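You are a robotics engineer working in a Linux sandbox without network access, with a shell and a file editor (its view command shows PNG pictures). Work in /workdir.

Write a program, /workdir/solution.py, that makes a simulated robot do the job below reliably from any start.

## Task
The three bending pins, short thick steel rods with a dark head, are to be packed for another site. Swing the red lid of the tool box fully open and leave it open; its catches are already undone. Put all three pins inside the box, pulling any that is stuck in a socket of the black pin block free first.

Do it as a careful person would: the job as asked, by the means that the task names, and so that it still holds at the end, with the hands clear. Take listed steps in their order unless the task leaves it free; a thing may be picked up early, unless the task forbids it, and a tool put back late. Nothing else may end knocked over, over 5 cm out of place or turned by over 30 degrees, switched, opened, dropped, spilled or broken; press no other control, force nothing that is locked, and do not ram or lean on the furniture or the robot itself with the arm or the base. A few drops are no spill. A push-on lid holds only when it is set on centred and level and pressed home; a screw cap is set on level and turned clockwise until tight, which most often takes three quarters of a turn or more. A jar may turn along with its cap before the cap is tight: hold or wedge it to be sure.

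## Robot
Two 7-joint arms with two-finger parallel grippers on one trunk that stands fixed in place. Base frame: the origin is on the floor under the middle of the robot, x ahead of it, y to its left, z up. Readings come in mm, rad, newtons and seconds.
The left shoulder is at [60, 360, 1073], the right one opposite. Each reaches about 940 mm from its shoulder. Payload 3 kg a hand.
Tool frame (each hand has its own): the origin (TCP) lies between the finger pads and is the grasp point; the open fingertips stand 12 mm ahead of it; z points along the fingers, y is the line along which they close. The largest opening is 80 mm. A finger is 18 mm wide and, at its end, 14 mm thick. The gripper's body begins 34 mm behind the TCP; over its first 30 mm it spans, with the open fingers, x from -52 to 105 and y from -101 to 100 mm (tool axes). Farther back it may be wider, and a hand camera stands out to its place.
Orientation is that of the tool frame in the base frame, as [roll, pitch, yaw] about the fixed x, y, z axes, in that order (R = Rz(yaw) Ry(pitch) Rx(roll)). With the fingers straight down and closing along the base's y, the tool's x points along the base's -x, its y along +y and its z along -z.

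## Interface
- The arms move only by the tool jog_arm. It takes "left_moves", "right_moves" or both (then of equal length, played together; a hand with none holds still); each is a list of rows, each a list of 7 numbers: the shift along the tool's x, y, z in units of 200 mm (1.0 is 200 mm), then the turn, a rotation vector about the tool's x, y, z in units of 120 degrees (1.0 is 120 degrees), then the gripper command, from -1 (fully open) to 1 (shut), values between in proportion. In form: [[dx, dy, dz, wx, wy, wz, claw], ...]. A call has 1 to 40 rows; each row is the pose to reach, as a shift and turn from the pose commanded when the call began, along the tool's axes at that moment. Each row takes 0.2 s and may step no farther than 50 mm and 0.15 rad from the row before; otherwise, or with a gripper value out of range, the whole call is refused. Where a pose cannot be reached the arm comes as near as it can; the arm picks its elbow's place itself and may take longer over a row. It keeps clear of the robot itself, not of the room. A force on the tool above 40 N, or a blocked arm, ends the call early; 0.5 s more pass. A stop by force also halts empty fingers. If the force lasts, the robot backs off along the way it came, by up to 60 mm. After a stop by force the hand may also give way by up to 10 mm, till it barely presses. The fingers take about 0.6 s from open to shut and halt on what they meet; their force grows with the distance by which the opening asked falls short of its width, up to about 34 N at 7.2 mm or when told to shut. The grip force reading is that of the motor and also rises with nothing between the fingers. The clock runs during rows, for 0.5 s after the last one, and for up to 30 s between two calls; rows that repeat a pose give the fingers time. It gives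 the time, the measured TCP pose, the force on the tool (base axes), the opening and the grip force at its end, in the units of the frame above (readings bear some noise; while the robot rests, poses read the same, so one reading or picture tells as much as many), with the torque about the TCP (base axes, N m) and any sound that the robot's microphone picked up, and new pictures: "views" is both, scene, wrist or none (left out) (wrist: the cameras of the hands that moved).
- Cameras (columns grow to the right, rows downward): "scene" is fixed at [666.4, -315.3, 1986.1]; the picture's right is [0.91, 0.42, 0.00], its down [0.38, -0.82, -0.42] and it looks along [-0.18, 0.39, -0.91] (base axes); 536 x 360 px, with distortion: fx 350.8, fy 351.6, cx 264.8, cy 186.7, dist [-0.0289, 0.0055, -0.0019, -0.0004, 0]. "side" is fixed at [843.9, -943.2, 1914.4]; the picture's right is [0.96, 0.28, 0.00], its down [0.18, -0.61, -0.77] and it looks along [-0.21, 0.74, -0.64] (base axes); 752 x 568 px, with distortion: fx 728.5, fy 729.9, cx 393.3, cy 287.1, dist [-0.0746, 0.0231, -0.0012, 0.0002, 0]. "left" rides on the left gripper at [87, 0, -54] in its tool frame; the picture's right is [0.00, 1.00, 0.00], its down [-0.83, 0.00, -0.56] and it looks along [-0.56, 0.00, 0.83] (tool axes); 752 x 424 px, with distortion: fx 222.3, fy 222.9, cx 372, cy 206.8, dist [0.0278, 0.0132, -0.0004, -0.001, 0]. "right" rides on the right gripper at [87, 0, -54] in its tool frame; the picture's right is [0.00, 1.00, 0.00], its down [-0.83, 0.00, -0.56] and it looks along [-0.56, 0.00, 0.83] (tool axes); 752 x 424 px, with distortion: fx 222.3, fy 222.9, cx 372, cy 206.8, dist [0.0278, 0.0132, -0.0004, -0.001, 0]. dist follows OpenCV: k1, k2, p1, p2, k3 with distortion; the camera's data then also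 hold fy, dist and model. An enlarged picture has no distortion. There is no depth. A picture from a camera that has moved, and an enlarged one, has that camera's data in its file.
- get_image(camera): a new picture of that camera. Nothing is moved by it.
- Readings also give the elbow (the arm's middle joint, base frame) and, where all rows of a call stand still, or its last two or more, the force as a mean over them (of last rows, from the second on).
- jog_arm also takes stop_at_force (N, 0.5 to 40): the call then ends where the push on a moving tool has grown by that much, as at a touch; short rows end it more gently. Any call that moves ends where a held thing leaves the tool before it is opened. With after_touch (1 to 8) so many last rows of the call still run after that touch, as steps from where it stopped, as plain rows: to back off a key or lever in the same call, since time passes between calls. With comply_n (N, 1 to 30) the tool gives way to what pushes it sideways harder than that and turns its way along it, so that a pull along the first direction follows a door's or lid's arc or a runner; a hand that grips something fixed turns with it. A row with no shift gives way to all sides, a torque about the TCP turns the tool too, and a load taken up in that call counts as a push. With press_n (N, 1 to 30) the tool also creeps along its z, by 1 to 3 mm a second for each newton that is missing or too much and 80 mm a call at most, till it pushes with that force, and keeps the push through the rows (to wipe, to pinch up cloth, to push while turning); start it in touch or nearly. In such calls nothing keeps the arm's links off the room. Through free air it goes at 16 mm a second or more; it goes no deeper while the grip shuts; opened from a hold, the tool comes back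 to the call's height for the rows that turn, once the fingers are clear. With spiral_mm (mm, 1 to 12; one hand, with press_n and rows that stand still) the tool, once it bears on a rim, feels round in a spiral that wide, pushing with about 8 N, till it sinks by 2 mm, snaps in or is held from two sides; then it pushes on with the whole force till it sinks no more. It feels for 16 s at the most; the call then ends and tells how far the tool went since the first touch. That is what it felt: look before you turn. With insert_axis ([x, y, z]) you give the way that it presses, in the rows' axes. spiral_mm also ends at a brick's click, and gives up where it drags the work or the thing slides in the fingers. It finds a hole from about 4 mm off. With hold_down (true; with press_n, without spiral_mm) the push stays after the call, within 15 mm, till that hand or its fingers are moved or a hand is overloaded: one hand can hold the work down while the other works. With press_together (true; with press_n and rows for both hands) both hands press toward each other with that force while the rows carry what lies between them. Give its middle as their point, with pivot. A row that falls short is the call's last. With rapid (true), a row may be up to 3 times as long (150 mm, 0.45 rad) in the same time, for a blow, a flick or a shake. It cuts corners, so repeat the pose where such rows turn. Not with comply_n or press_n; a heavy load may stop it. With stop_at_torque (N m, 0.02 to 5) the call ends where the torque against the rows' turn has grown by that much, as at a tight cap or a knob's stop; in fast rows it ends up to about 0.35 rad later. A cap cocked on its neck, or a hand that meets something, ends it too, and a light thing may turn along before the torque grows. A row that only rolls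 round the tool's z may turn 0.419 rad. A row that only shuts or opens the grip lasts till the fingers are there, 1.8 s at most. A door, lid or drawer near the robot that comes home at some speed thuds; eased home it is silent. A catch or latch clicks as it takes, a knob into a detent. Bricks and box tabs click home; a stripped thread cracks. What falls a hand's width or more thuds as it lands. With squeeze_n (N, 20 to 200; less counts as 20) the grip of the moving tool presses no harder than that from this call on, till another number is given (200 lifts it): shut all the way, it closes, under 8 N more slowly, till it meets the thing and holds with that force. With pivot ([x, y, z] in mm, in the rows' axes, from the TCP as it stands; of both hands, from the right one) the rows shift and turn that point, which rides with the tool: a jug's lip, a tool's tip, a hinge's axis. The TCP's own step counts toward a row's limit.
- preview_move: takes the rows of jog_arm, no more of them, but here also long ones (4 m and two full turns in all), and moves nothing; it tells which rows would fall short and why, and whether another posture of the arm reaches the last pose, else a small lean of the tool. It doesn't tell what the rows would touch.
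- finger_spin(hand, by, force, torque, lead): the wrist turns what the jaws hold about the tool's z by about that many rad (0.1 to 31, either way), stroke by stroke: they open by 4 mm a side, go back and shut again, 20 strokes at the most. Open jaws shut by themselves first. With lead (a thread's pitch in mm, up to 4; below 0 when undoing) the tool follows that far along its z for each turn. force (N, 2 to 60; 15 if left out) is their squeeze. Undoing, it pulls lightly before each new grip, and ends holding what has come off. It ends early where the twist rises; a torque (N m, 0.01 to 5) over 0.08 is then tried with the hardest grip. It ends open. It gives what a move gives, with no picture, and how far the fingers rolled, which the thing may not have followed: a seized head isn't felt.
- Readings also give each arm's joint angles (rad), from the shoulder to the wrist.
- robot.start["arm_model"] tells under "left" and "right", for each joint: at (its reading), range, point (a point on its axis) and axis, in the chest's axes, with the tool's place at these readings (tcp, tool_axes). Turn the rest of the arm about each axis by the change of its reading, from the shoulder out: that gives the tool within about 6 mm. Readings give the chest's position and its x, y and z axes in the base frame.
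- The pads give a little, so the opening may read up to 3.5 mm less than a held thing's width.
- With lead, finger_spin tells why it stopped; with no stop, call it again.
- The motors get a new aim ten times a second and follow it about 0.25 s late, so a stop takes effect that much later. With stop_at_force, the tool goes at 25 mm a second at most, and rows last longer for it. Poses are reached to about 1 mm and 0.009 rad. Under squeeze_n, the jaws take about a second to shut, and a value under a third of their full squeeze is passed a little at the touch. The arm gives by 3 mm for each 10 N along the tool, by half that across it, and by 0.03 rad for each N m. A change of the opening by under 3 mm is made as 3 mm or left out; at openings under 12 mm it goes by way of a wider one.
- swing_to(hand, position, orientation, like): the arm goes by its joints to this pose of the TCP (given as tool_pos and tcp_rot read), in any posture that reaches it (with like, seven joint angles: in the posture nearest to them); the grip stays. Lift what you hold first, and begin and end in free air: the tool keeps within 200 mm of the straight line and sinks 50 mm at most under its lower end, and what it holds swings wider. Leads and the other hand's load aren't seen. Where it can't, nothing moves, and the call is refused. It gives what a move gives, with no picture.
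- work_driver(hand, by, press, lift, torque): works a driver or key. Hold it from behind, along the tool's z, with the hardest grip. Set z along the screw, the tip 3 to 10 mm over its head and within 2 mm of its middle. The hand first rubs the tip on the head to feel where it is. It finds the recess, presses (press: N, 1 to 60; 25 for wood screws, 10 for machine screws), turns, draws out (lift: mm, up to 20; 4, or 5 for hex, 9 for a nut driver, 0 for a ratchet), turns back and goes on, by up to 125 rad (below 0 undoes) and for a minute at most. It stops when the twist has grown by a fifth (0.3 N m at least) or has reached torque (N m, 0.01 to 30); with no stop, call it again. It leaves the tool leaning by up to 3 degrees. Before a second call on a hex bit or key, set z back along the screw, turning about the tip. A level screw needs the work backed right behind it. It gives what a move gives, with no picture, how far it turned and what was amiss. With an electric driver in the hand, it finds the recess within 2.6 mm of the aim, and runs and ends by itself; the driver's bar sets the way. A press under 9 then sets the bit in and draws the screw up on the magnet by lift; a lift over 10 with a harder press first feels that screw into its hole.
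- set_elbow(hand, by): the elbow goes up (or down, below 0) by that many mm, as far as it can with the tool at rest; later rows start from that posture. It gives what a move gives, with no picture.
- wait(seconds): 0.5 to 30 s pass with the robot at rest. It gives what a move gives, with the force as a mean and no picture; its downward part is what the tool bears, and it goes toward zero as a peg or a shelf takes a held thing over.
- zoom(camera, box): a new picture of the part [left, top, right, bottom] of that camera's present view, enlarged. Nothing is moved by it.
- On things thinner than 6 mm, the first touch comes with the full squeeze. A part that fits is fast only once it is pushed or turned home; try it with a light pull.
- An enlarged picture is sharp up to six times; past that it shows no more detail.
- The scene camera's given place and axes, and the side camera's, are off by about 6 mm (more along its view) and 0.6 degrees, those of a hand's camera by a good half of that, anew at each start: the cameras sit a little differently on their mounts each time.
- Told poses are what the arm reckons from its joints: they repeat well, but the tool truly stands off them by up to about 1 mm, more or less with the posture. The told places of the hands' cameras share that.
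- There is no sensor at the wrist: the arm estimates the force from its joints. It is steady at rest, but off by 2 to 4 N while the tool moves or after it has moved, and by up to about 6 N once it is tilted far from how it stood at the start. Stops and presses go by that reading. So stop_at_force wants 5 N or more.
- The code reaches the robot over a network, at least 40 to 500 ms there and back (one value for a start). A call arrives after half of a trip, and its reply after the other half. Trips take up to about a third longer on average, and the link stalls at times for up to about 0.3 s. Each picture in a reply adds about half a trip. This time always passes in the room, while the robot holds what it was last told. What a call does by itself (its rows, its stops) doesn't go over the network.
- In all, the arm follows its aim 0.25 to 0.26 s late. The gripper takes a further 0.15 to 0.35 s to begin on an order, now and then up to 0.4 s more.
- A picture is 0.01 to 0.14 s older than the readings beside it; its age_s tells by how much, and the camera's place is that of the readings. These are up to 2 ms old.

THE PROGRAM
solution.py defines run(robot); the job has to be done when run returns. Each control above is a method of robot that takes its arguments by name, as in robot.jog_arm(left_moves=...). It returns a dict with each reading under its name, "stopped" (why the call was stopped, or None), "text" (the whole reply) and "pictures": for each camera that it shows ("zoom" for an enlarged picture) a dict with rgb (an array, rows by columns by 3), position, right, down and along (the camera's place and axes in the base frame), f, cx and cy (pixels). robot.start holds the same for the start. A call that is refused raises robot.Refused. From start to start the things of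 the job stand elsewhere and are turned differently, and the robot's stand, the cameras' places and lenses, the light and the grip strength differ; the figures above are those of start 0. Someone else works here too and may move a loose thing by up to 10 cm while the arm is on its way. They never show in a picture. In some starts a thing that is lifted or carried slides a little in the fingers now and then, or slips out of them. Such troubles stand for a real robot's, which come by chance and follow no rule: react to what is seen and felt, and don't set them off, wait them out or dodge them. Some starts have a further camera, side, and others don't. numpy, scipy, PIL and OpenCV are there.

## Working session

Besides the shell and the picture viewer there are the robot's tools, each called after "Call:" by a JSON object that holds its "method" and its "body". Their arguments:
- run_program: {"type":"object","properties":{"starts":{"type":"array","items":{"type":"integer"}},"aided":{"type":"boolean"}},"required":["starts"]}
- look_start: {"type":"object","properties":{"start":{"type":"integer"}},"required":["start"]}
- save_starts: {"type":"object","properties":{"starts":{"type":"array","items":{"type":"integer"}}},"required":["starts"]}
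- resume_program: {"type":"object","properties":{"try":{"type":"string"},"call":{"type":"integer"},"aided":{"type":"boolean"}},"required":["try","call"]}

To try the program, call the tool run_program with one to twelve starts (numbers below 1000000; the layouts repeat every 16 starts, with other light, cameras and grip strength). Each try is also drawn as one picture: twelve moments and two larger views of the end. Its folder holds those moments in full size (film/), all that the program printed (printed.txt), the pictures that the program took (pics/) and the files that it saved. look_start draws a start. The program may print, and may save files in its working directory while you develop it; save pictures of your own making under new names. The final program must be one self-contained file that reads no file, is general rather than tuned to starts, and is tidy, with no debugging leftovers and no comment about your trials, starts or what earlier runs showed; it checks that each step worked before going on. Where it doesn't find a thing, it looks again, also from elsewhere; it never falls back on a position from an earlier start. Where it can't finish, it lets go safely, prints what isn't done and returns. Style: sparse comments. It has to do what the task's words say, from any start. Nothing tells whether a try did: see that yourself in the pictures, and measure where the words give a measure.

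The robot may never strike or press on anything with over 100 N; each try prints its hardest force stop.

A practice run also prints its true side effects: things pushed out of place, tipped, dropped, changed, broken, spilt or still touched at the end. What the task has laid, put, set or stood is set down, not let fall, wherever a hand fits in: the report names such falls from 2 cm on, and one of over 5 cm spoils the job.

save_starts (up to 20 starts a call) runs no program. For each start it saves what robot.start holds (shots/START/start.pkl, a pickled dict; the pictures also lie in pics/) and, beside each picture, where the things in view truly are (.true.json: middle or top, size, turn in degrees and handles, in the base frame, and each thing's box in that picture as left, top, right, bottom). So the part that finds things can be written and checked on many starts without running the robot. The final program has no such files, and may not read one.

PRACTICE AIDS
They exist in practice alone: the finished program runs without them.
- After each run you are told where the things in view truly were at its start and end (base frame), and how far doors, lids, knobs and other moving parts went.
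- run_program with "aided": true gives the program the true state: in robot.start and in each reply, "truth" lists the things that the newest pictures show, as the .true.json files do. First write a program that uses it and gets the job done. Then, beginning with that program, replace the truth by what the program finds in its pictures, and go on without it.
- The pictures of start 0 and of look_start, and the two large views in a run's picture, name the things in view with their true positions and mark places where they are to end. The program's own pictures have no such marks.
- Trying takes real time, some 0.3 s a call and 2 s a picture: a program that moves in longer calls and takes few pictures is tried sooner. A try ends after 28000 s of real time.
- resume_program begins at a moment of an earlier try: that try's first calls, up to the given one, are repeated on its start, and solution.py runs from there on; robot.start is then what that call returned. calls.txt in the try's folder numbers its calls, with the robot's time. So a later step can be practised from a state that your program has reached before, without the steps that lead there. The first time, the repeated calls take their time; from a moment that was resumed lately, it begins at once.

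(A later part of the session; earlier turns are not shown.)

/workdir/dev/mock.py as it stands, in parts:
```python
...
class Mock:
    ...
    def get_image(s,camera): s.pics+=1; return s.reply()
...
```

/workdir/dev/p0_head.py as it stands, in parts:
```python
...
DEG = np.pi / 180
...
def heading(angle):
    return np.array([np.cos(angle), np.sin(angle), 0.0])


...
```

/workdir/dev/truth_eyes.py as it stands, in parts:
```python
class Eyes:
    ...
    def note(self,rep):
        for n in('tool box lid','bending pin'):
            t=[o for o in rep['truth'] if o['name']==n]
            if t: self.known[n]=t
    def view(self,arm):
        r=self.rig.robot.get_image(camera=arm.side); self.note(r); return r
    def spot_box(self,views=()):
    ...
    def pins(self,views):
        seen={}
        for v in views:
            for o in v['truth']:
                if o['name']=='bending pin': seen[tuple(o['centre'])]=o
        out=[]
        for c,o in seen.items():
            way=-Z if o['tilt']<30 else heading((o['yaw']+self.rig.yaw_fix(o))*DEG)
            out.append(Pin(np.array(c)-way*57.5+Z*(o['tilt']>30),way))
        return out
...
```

```bash
cd /workdir; cat dev/mock.py dev/mockrun.py dev/util.py dev/geo.py dev/mont.py dev/probe4.py; ls runs/005_start5 runs/005_start5/pics | head -70; cat shots/3/pics/000_left.true.json | head -c 5000
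```

```text
import pickle,json,time,sys
np.set_printoptions(precision=2,suppress=True,linewidth=160)
class Mock:
    class Refused(Exception): pass
    def __init__(s,i,box=None):
        s.start=st=pickle.load(open(f'/workdir/shots/{i}/start.pkl','rb'))
        T=sum([json.load(open(f'/workdir/shots/{i}/pics/000_{c}.true.json'))['things'] for c in('scene','right','left')],[])
        b=[o for o in T if o['name']=='tool box'][0]; s.box=box or Box(np.array([*b['centre'][:2],900.]),(b['yaw']-90)*DEG)
        cs=sorted({tuple(o['centre']) for o in T if o['name']=='bending pin'},key=lambda c:c[1])
        s.pins=[Pin(np.array(c)+Z*57.5,-Z) if c[2]>940 else Pin(np.array(c)-Y*57.5,Y) for c in cs]
        s.ch={h:Chain(st,h) for h in('left','right')}; s.q={h:s.ch[h].rest.copy() for h in s.ch}; s.op={h:80. for h in s.ch}; s.held={h:None for h in s.ch}
        s.t=0; s.n=0; s.pics=0; st.update(s.reply()); s.trace=[]
    def pose(s,h): p,R=s.ch[h].forward(s.q[h]); return p[0],R[0]
    def reply(s):
        r={'stopped':None,'text':'','clock':s.t}; s.n+=1
        for h in s.ch:
            p,R=s.pose(h); r.update({h+'_tool_pos':p,h+'_tcp_rot':Rotation.from_matrix(R).as_euler('xyz'),h+'_joint angles':s.q[h],h+'_opening':s.op[h],h+'_ft_force':[0,0,0]})
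        r['truth']=[{'name':'tool box lid','axis':-s.box.axes[:,1],'pivot':s.box.on_body(HINGE),'now':s.box.lid/DEG,'handles':[s.box.on_lid(TAB)]}]+[{'name':'bending pin','centre':p.middle,'tilt':0 if p.upright else 90,'yaw':np.arctan2(p.way[1],p.way[0])/DEG} for p in s.pins]
        return r
    def get_image(s,camera): s.pics+=1; return s.reply()
    def swing_to(s,hand,position,orientation,like):
        for q in np.linspace(s.q[hand],like,5): s.trace.append((hand,q,s.held[hand] is not None))
        s.q[hand]=np.array(like); s.t+=2.2; return s.reply()
    def jog_arm(s,**kw):
        h='left' if 'left_moves' in kw else 'right'; rows=np.array(kw[h+'_moves']); p0,R0=s.pose(h); assert len(rows)<=40
        for r in rows:
            s.q[h]=s.ch[h].solve(s.q[h][None],p0+R0@r[:3]*200,R0@turn(r[3:6],120*DEG),4)[0][0]; s.t+=.25; s.trace.append((h,s.q[h],s.held[h] is not None))
        p,R=s.pose(h); want=(1-rows[-1,6])*40
        if want<5 and s.held[h] is None:
            s.op[h]=0
            if np.linalg.norm(p-s.box.on_lid(TAB))<15: s.held[h]='lid'; s.op[h]=70
            for q in s.pins:
                if distance_to(p[None],q.solids())[0]<2: s.held[h]=(q,(q.top-p)@R,q.way@R); s.op[h]=19; s.pins=[x for x in s.pins if x is not q]; break
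        elif want>=5:
            if s.held[h]=='lid': s.box=replace(s.box,lid=LID_OPEN if p[2]>1200 else 0)
            elif s.held[h]:
                q,t,w=s.held[h]; d=np.linalg.norm(t); way=unit((R@w)*[1,1,0]); s.pins.append(Pin(p-way*d-Z*3,way))
            s.held[h]=None; s.op[h]=want
        return s.reply()
exec(''.join(open(f'/workdir/dev/{f}.py').read() for f in ['p0_head','p1_kin','p2_opts','p3_arm','truth_eyes','p5_job','mock']))
Job.yaw_fix=lambda s,o:0
def traced(name,fmt):
    f=getattr(Job,name)
    def g(self,*a,**k):
        r=f(self,*a,**k); out.append(fmt(self,a,r)); return r
    setattr(Job,name,g)
last={}
ot=Job.travel
def tr(self,arm,plans,grip=None):
    p=ot(self,arm,plans,grip); last['p']=p; last['a']=arm.side[0]; return p
Job.travel=tr
traced('open_lid',lambda s,a,r:f"lid{last['a']}{np.round(np.array(last['p'].note)/[DEG,DEG,1]).astype(int)}g{last['p'].gap:.0f}")
traced('pick',lambda s,a,r:f"| pick{last['a']}({r.slope/DEG:.0f},{r.reach:.0f})g{last['p'].gap:.0f}")
traced('lay',lambda s,a,r:(f"box({s.box.local(r.middle)[1]:.0f})" if s.box.holds(r.middle) else f"relay({r.middle[0]:.0f},{r.middle[1]:.0f})")+f"g{last['p'].gap:.0f}")
for i in map(int,sys.argv[1:] or range(16)):
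    out=[]; m=Mock(i); t0=time.time()
    try: run(m)
    except Trouble as e: out.append('FAIL '+str(e))
    print(i,sum(m.box.holds(p.middle) for p in m.pins),f'{m.t:.0f}s {m.n}calls cpu{time.time()-t0:.0f}',*out,flush=True)
np.set_printoptions(precision=2, suppress=True, linewidth=200)
def things(rep,name):
    return [o for o in rep['truth'] if o['name']==name]
def show(arm,tag=''):
    l=arm.rig.reply; h=arm.side
    print(tag,'t',l['clock'],'p',l[h+'_tool_pos'],'err',arm.pose[0]-arm.aim[0],'F',l[h+'_ft_force'],'T',l[h+'_wrist_torque'],'op',l[h+'_opening'],'gf',l[h+'_grasp_force'],l['stopped'] or '', *[x for x in l['text'].split('\n') if 'heard' in x.lower()])
def uproject(c,P):
    P=np.atleast_2d(P)-c['position']; x=P@c['right']/(P@c['along']); y=P@c['down']/(P@c['along'])
    return np.column_stack([c['f']*x+c['cx'],c['f']*y+c['cy']])
def zoom_at(robot,cam,c,P,half):
    u,v=uproject(c,P)[0]; H,W=c['rgb'].shape[:2]; hv=half*H/W
    l=int(np.clip(u-half,0,W-2*half)); t=int(np.clip(v-hv,0,H-2*hv))
    return robot.zoom(camera=cam,box=[l,t,int(l+2*half),int(t+2*hv)])
import json,cv2,numpy as np
np.set_printoptions(precision=1,suppress=True,linewidth=150)
def load(f):
    c=json.load(open(f+'.json')); c={k:(np.array(v) if isinstance(v,list) else v) for k,v in c.items()}
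    c['rgb']=cv2.imread(f+'.png')[:,:,::-1].copy(); return c
def ray(c,uv):
    K=np.array([[c['f'],0,c['cx']],[0,c.get('fy',c['f']),c['cy']],[0,0,1.]])
    n=cv2.undistortPoints(np.array(uv,float).reshape(-1,1,2),K,np.array(c.get('dist',np.zeros(5)),float)).reshape(-1,2)
    d=n[:,:1]*c['right']+n[:,1:]*c['down']+c['along']; return d/np.linalg.norm(d,axis=1,keepdims=True)
def on(c,uv,ax,v):
    d=ray(c,uv); return c['position']+d*((v-c['position'][ax])/d[:,ax])[:,None]
def tri(*obs):
    M=np.zeros((3,3));b=np.zeros(3)
    for c,uv in obs:
        d=ray(c,[uv])[0];P=np.eye(3)-np.outer(d,d);M+=P;b+=P@c['position']
    return np.linalg.solve(M,b)
import sys,cv2,numpy as np
def mont(out,files,cols=2,w=752):
    ims=[]
    for f in files:
        im=cv2.imread(f) if isinstance(f,str) else f
        im=cv2.resize(im,(w,int(im.shape[0]*w/im.shape[1])),interpolation=cv2.INTER_AREA)
        if isinstance(f,str): cv2.putText(im,f.split('/')[-1][:-4],(5,18),0,0.55,(0,255,255),1)
        ims.append(im)
    rows=[]
    for j in range(0,len(ims),cols):
        r=ims[j:j+cols]; h=max(i.shape[0] for i in r)
        r=[np.pad(i,((0,h-i.shape[0]),(0,0),(0,0))) for i in r]+[np.zeros((h,w,3),np.uint8)]*(cols-len(r))
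        rows.append(np.hstack(r))
    cv2.imwrite(out,np.vstack(rows))
if __name__=='__main__': mont(sys.argv[1],sys.argv[4:],int(sys.argv[2]),int(sys.argv[3]))
class Rig: pass
def run(robot):
    rig=Rig(); rig.robot=robot; rig.reply=s=robot.start; rng=np.random.default_rng(0)
    L,R=Arm(rig,'left'),Arm(rig,'right')
    lid=things(s,'tool box lid')[0]; d=np.array(lid['handles'][0])-lid['pivot']
    box=Box(np.array([*lid['centre'][:2],900.]),np.arctan2(d[1],d[0]))
    cs=sorted({tuple(o['centre']) for o in things(s,'bending pin')},key=lambda c:c[1])
    pins=[Pin(np.array(c)+Z*57.5,-Z) if c[2]>940 else Pin(np.array(c)-Y*57.5,Y) for c in cs]
    block=Block(np.array([cs[1][0],cs[1][1]+50,900.]),np.pi/2)
    fixed=[solid([-80,0,1200],[100,45,500]),solid([cs[1][0]+170+500,0,1200],[500,2000,1000])]+block.solids()
    def room(arm,box,pins):
        o=R if arm is L else L; c,r=o.chain.spheres(o.posture[None],o.chain.hand_spheres(80)[0])
        return Room(900,fixed+box.solids()+sum([p.solids() for p in pins],[]),(c[0],r))
    def travel(arm,q,rm,hand):
        hops=arm.route(q,rm,hand,rng); print('hops',len(hops))
        for h in hops: arm.swing(h)
    def pic(P,half=90):
        r=zoom_at(robot,'side',s['pictures']['side'],P,half)
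        print('   ',[(o['now'],o['pivot']) for o in things(r,'tool box lid')],[(o['centre'],o['tilt']) for o in things(r,'bending pin')])
    def goto(arm,pose):
        hand=arm.chain.hand_spheres(80); rm=room(arm,box,pins)
        pl=best_plans(arm.chain,[(0,[pose],0)],rm,hand,rng,arm.posture,tries=40)[0]; travel(arm,pl.postures[0],rm,hand)
    goto(R,(np.array([450,-380,1300.]),hand_frame(np.pi)))
    hand=L.chain.hand_spheres(80)
    pl=best_plans(L.chain,lid_options(box),[room(L,replace(box,lid=a*LID_OPEN),pins) for a in [0,*np.linspace(0,1,9),1]],hand,rng,L.posture,False,24)[0]
    print(pl.note,pl.score)
    travel(L,pl.postures[0],room(L,box,pins),hand); robot.get_image(camera='left')
    L.jog([pl.poses[1]],10); show(L,'at tab'); L.set_fingers(0,squeeze_n=20,views='wrist'); show(L,'grip')
    sw=lid_swing(box,*pl.note,22)
    for k in range(1,22,3):
        L.jog(sw[k:k+3]+[sw[k+2]]*2,12); show(L,(k+2)*5)
        if k in(10,16,19): pic(L.pose[0])
    L.set_fingers(80,views='wrist'); show(L,'open'); L.jog([pl.poses[-1]]); box=replace(box,lid=LID_OPEN)
    goto(L,(box.on_body([60,0,420]),hand_frame(box.yaw,0))); robot.get_image(camera='left'); pic(box.origin+Z*120,250)
    goto(L,(np.array([250,480,1400.]),hand_frame(np.pi)))
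    for k,y in((1,0),(2,-45)):
        pin=pins[k]; rest=[p for j,p in enumerate(pins) if j==0 or j>k]; hand=R.chain.hand_spheres(46)
        pl=best_plans(R.chain,pick_options(pin),room(R,box,rest),hand,rng,R.posture)[0]; print(pl.note)
        R.set_fingers(46); travel(R,pl.postures[0],room(R,box,rest+[pin]),hand); robot.get_image(camera='right')
        R.jog([pl.poses[2]],10); show(R,'at pin'); R.set_fingers(0,squeeze_n=200,views='wrist'); show(R,'grip')
        for dz in (3,6,10,15,20,30,55):
            ok=R.jog([raised(pl.poses[2],dz)]*3,3); show(R,f'pull {dz}')
            if not ok: break
        pic(R.pose[0]); robot.get_image(camera='right')
        slope=np.pi/2+pl.note[1]; d=np.array([np.cos(slope),0,np.sin(slope)])
        hand=R.chain.hand_spheres(24,[(*(d*t),12) for t in range(-20,90,20)])
        opts=[(0,lay_poses(box.on_body([-26*sg,y,FLOOR]),box.yaw+(0 if sg>0 else np.pi),0,slope,87,RIM),None) for sg in(1,-1)]
        pl=best_plans(R.chain,opts,room(R,box,rest),R.chain.hand_spheres(40),rng,R.posture,tries=40)[0]
        travel(R,pl.postures[0],room(R,box,rest),hand); show(R,'above'); robot.get_image(camera='right')
        for p in pl.poses[1:]:
            R.jog([p]*3,6,views='wrist'); show(R,'lay'); print('      ',[(o['centre'],o['tilt']) for o in things(rig.reply,'bending pin')])
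        R.set_fingers(36,views='wrist'); show(R,'released'); R.jog([raised(R.aim,170)],views='wrist'); print([(o['centre'],o['tilt'],o['foot_top_z']) for o in things(rig.reply,'bending pin')])
runs/005_start5:
calls.txt
film
film.png
pics
printed.txt
solution.py

runs/005_start5/pics:
000_left.json
000_left.png
000_right.json
000_right.png
000_scene.json
000_scene.png
000_side.json
000_side.png
005_left.json
005_left.png
007_left.json
007_left.png
014_zoom.json
014_zoom.png
019_zoom.json
019_zoom.png
021_zoom.json
021_zoom.png
022_left.json
022_left.png
032_left.json
032_left.png
033_zoom.json
033_zoom.png
042_right.json
042_right.png
045_right.json
045_right.png
055_zoom.json
055_zoom.png
056_right.json
056_right.png
064_right.json
064_right.png
065_right.json
065_right.png
067_right.json
067_right.png
068_right.json
068_right.png
070_right.json
070_right.png
071_right.json
071_right.png
072_right.json
072_right.png
074_right.json
074_right.png
075_right.json
075_right.png
080_right.json
080_right.png
083_right.json
083_right.png
093_zoom.json
093_zoom.png
094_right.json
094_right.png
100_right.json
100_right.png
101_right.json
{"time_s": 0.0, "things": [{"name": "tool box lid", "centre": [559.0, 191.0, 1067.0], "handles": [[577.0, 301.0, 1030.0]], "moves": "turns", "axis": [0.99, -0.16, 0.0], "pivot": [542.0, 83.0, 1024.0], "now": -0.0, "shut_open": [0.0, 105.0], "box": [335, 87, 471, 268]}, {"name": "bending pin", "centre": [748.0, -180.0, 965.0], "size": [26.0, 23.0, 115.0], "yaw": 0.0, "tilt": 0, "foot_top_z": [908.0, 1023.0], "box": [249, 229, 268, 252]}, {"name": "tool box", "centre": [559.0, 190.0, 963.0], "size": [400.0, 223.0, 127.0], "yaw": 171.0, "tilt": 0, "foot_top_z": [900.0, 1027.0], "box": [337, 80, 457, 229]}, {"name": "bending pin", "centre": [748.0, -80.0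, 965.0], "size": [26.0, 23.0, 115.0], "yaw": 0.0, "tilt": 0, "foot_top_z": [908.0, 1023.0], "box": [285, 228, 301, 252]}, {"name": "bending pin", "centre": [570.0, -267.0, 910.0], "size": [26.0, 23.0, 115.0], "yaw": 0.0, "tilt": 89, "foot_top_z": [898.0, 923.0], "box": [193, 169, 242, 179]}]}
```

View /workdir/shots/0/pics/000_side.png

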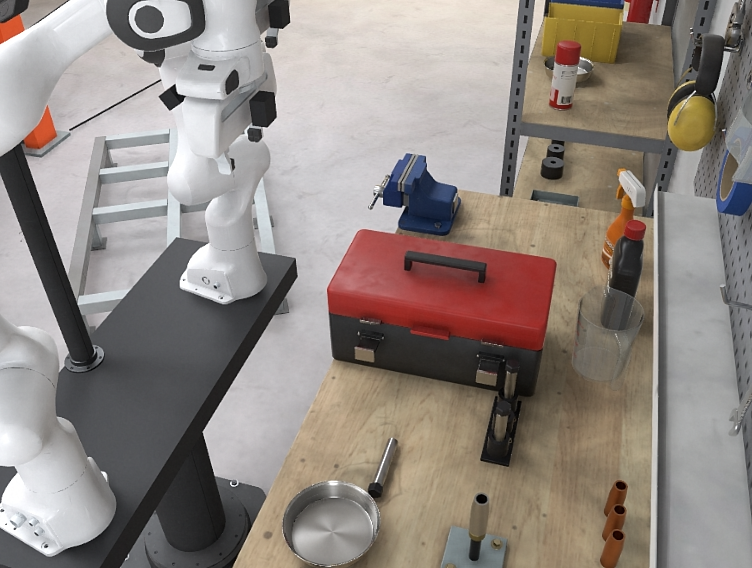

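```bash
cd /workdir; cat > dev/logproxy.py <<'EOF'


import pickle as _pk, time as _time, traceback as _tb, sys as _sys
class _Log:
    def __init__(s,robot):
        s._r=robot; s.start=robot.start; s.Refused=robot.Refused; s.log=[('start','',{},s._strip(robot.start),0)]; s.t0=_time.process_time()
    def _strip(s,rep):
        d={k:v for k,v in rep.items() if k!='pictures'}
        d['pictures']={n:{k:v for k,v in p.items() if k!='rgb'} for n,p in (rep.get('pictures') or {}).items()}
        return d
    def __getattr__(s,name):
        f=getattr(s._r,name)
        def g(**kw):
            st=[x.name for x in _tb.extract_stack()[:-1]]; st=st[max([0]+[i for i,n in enumerate(st) if n=='run']):]
            t=_time.process_time()-s.t0
            try: rep=f(**kw)
            except s.Refused as e:
                s.log.append((name,'/'.join(st[1:]),kw,{'refused':str(e)},t)); s.t0=_time.process_time(); raise
            s.log.append((name,'/'.join(st[1:]),kw,s._strip(rep),t)); s.t0=_time.process_time()
            return rep
        return g
NOTES=[]
_run=run
def run(robot):
    r=_Log(robot)
    try: _run(r)
    except Exception: print(_tb.format_exc()[-1500:])
    finally:
        _pk.dump({'log':r.log,'notes':NOTES},open('log.pkl','wb'))
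EOF
python3 - <<'EOF'
import re
s=open('/workdir/dev/truth_eyes.py').read()
s=s.replace("way=-Z if o['tilt']<30 else heading((o['yaw']+self.rig.yaw_fix(o))*DEG)",
"""way=-Z if o['tilt']<30 else heading((o['yaw']+90)*DEG)
            for q in self.rig.loose+self.rig.packed:
                if o['tilt']>30 and not q.upright and np.linalg.norm(q.middle-c)<25: way=q.way""")
s=s.replace("r=self.rig.robot.get_image(camera=arm.side); self.note(r); return r",
"r=self.rig.robot.get_image(camera=arm.side); self.note(r); return r")
open('/workdir/dev/truth_eyes.py','w').write(s)
EOF
cat > dev/build.sh <<'EOF'
#!/bin/bash
cd /workdir/dev
case $1 in
aided) cat p0_head.py p1_kin.py p2_opts.py p3_arm.py truth_eyes.py <(echo; echo) p5_job.py logproxy.py > ../solution.py;;
log) cat p0_head.py p1_kin.py p2_opts.py p3_arm.py p4_eyes.py p5_job.py logproxy.py > ../solution.py;;
final) cat p0_head.py p1_kin.py p2_opts.py p3_arm.py p4_eyes.py p5_job.py > ../solution.py;;
esac
python3 -c "import ast;ast.parse(open('/workdir/solution.py').read())" && wc -l ../solution.py
EOF
chmod +x dev/build.sh; dev/build.sh aided; cat runs/005_start5/pics/014_zoom.json; python3 -c "
import cv2;print(cv2.imread('/workdir/runs/005_start5/pics/014_zoom.png').shape)"; head -20 runs/005_start5/calls.txt
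```

```text
879 ../solution.py
{"position": [879.8, -760.3, 2127.3], "right": [0.8991, 0.4378, 0.0], "down": [0.3394, -0.6969, -0.6318], "along": [-0.2766, 0.568, -0.7752], "f": 2861.5, "cx": 63.6, "cy": 772.9, "age_s": 0.025}(567, 752, 3)
1 1.8 s swing_to
2 4.2 s swing_to
3 5.9 s swing_to
4 6.2 s get_image
5 9.0 s jog_arm
6 11.4 s jog_arm
7 14.0 s jog_arm
8 16.4 s jog_arm
9 18.9 s jog_arm
10 21.3 s jog_arm
11 21.5 s zoom
12 24.2 s jog_arm
13 26.6 s jog_arm
14 26.9 s zoom
15 29.5 s jog_arm
16 29.9 s zoom
17 33.0 s jog_arm
18 34.4 s jog_arm
19 35.6 s swing_to
20 38.1 s swing_to
```

Call:
{"method": "run_program", "body": {"starts": [16,19,22,28], "aided": true}}

```text
start 16: the program ran to its end; ended at 324 s after 131 calls; force stops 0; side effects: none; picture: runs/006_start16/film.png
truly, at the start (base frame, mm): tool box lid middle [643.0, 109.0, 1067.0], turned to -0.0 degrees (shut 0.0, open 105.0); bending pin middle [798.0, -130.0, 965.0], turned 0.0 degrees; tool box middle [643.0, 110.0, 963.0], turned 0.0 degrees; bending pin middle [798.0, -30.0, 965.0], turned 0.0 degrees; bending pin middle [620.0, -217.0, 910.0], turned 0.0 degrees; left tool box catch middle [532.0, -23.0, 986.0], turned to 90.0 degrees (shut 0.0, open 90.0)
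truly, at the end (base frame, mm): tool box lid middle [641.0, 289.0, 1118.0], turned to 105.0 degrees (shut 0.0, open 105.0); bending pin middle [556.0, 108.0, 915.0], turned -158.0 degrees; tool box middle [642.0, 112.0, 963.0], turned 0.0 degrees; bending pin middle [661.0, 132.0, 914.0], turned -178.0 degrees; bending pin middle [610.0, 145.0, 915.0], turned 179.0 degrees
truly, parts that move: tool box lid turns from 0 (shut) to 105 (open) degrees: -0 at the start, -0 to 105 on the way, 105 at the end; left tool box catch turns from 0 (shut) to 90 (open) degrees: 90 at the start, 90 to 90 on the way, 90 at the end; right tool box catch turns from 0 (shut) to 90 (open) degrees: 90 at the start, 90 to 90 on the way, 90 at the end; anti-spatter spray bottle trigger turns from 0 (shut) to 20 (open) degrees: -0 at the start, -0 to -0 on the way, -0 at the end; vice jaw slides from 0 (shut) to 80 (open) mm: -0 at the start, -0 to -0 on the way, -0 at the end
trouble: the right arm was stopped on its way

start 19: the program ran to its end; ended at 684 s after 305 calls; force stops 0; side effects: pin on the floor; picture: runs/006_start19/film.png
truly, at the start (base frame, mm): tool box lid middle [559.0, 191.0, 1067.0], turned to -0.0 degrees (shut 0.0, open 105.0); bending pin middle [748.0, -180.0, 965.0], turned 0.0 degrees; tool box middle [559.0, 190.0, 963.0], turned 171.0 degrees; bending pin middle [748.0, -80.0, 965.0], turned 0.0 degrees; bending pin middle [570.0, -267.0, 910.0], turned 0.0 degrees
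truly, at the end (base frame, mm): tool box lid middle [531.0, 14.0, 1118.0], turned to 105.0 degrees (shut 0.0, open 105.0); bending pin middle [486.0, 227.0, 914.0], turned -7.0 degrees; tool box middle [559.0, 189.0, 963.0], turned 171.0 degrees; bending pin middle [541.0, 219.0, 914.0], turned 171.0 degrees; bending pin middle [-449.0, 611.0, 11.0], turned -6.0 degrees; vice jaw middle [408.0, 510.0, 970.0], slid to -0.0 (shut 0.0, open 80.0); vice screw bar middle [333.0, 510.0, 946.0], turned to -0.0 degrees (shut 0.0, open 200.0)
truly, parts that move: tool box lid turns from 0 (shut) to 105 (open) degrees: -0 at the start, -0 to 105 on the way, 105 at the end; right tool box catch turns from 0 (shut) to 90 (open) degrees: 90 at the start, 90 to 90 on the way, 90 at the end; left tool box catch turns from 0 (shut) to 90 (open) degrees: 90 at the start, 90 to 90 on the way, 90 at the end; vice jaw slides from 0 (shut) to 80 (open) mm: -0 at the start, -0 to -0 on the way, -0 at the end; vice screw bar turns from 0 (shut) to 200 (open) degrees: -0 at the start, -0 to -0 on the way, -0 at the end; anti-spatter spray bottle trigger turns from 0 (shut) to 20 (open) degrees: -0 at the start, -0 to -0 on the way, -0 at the end
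trouble: the pin is not where it was
trouble: the left arm cannot swing there: it found no way there; nothing moved
trouble: the pin is not where it was
trouble: the pin is not where it was
trouble: the pin is not where it was
trouble: no pin can be taken to the box
trouble: no pin can be taken to the box
trouble: no pin can be taken to the box
trouble: no pin can be taken to the box

start 22: the program ran to its end; ended at 440 s after 176 calls; force stops 0; side effects: none; picture: runs/006_start22/film.png
truly, at the start (base frame, mm): tool box lid middle [560.0, 180.0, 1067.0], turned to -0.0 degrees (shut 0.0, open 105.0); bending pin middle [748.0, -230.0, 965.0], turned 0.0 degrees; tool box middle [560.0, 179.0, 963.0], turned 157.0 degrees; bending pin middle [748.0, -130.0, 965.0], turned 0.0 degrees; bending pin middle [570.0, -317.0, 910.0], turned 0.0 degrees; right tool box catch middle [507.0, 344.0, 986.0], turned to 90.0 degrees (shut 0.0, open 90.0)
truly, at the end (base frame, mm): tool box lid middle [491.0, 16.0, 1118.0], turned to 105.0 degrees (shut 0.0, open 105.0); bending pin middle [510.0, 239.0, 914.0], turned -21.0 degrees; tool box middle [559.0, 179.0, 963.0], turned 157.0 degrees; bending pin middle [592.0, 194.0, 914.0], turned -23.0 degrees; bending pin middle [549.0, 211.0, 914.0], turned 157.0 degrees; vice jaw middle [408.0, 460.0, 970.0], slid to -0.0 (shut 0.0, open 80.0); vice screw bar middle [333.0, 460.0, 946.0], turned to -0.0 degrees (shut 0.0, open 200.0)
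truly, parts that move: tool box lid turns from 0 (shut) to 105 (open) degrees: -0 at the start, -0 to 105 on the way, 105 at the end; right tool box catch turns from 0 (shut) to 90 (open) degrees: 90 at the start, 90 to 90 on the way, 90 at the end; left tool box catch turns from 0 (shut) to 90 (open) degrees: 90 at the start, 90 to 90 on the way, 90 at the end; anti-spatter spray bottle trigger turns from 0 (shut) to 20 (open) degrees: -0 at the start, -0 to -0 on the way, -0 at the end; vice jaw slides from 0 (shut) to 80 (open) mm: -0 at the start, -0 to -0 on the way, -0 at the end; vice screw bar turns from 0 (shut) to 200 (open) degrees: -0 at the start, -0 to -0 on the way, -0 at the end

start 28: the program ran to its end; ended at 226 s after 99 calls; force stops 0; side effects: none; picture: runs/006_start28/film.png
truly, at the start (base frame, mm): tool box lid middle [628.0, 306.0, 1067.0], turned to -0.0 degrees (shut 0.0, open 105.0); bending pin middle [748.0, -180.0, 965.0], turned 0.0 degrees; tool box middle [629.0, 306.0, 963.0], turned -100.0 degrees; bending pin middle [748.0, -80.0, 965.0], turned 0.0 degrees; bending pin middle [570.0, -267.0, 910.0], turned 0.0 degrees
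truly, at the end (base frame, mm): tool box lid middle [805.0, 277.0, 1118.0], turned to 105.0 degrees (shut 0.0, open 105.0); bending pin middle [624.0, 281.0, 915.0], turned 79.0 degrees; tool box middle [630.0, 307.0, 963.0], turned -100.0 degrees; bending pin middle [618.0, 226.0, 915.0], turned -102.0 degrees; bending pin middle [667.0, 315.0, 915.0], turned 80.0 degrees; vice jaw middle [408.0, 510.0, 970.0], slid to -0.0 (shut 0.0, open 80.0); vice screw bar middle [333.0, 510.0, 946.0], turned to -0.0 degrees (shut 0.0, open 200.0)
truly, parts that move: tool box lid turns from 0 (shut) to 105 (open) degrees: -0 at the start, -0 to 105 on the way, 105 at the end; left tool box catch turns from 0 (shut) to 90 (open) degrees: 90 at the start, 90 to 90 on the way, 90 at the end; right tool box catch turns from 0 (shut) to 90 (open) degrees: 90 at the start, 90 to 90 on the way, 90 at the end; anti-spatter spray bottle trigger turns from 0 (shut) to 20 (open) degrees: -0 at the start, -0 to -0 on the way, -0 at the end; vice jaw slides from 0 (shut) to 80 (open) mm: -0 at the start, -0 to -0 on the way, -0 at the end; vice screw bar turns from 0 (shut) to 200 (open) degrees: -0 at the start, -0 to -0 on the way, -0 at the end; left workbench drawer slides from 0 (shut) to 415 (open) mm: 0 at the start, 0 to 0 on the way, 0 at the end; right workbench drawer slides from 0 (shut) to 415 (open) mm: 0 at the start, 0 to 0 on the way, 0 at the end
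```

```bash
ls /workdir/runs
```

```text
002_start0
003_start5
004_start5
005_start5
006_start16
006_start19
006_start22
006_start28
```

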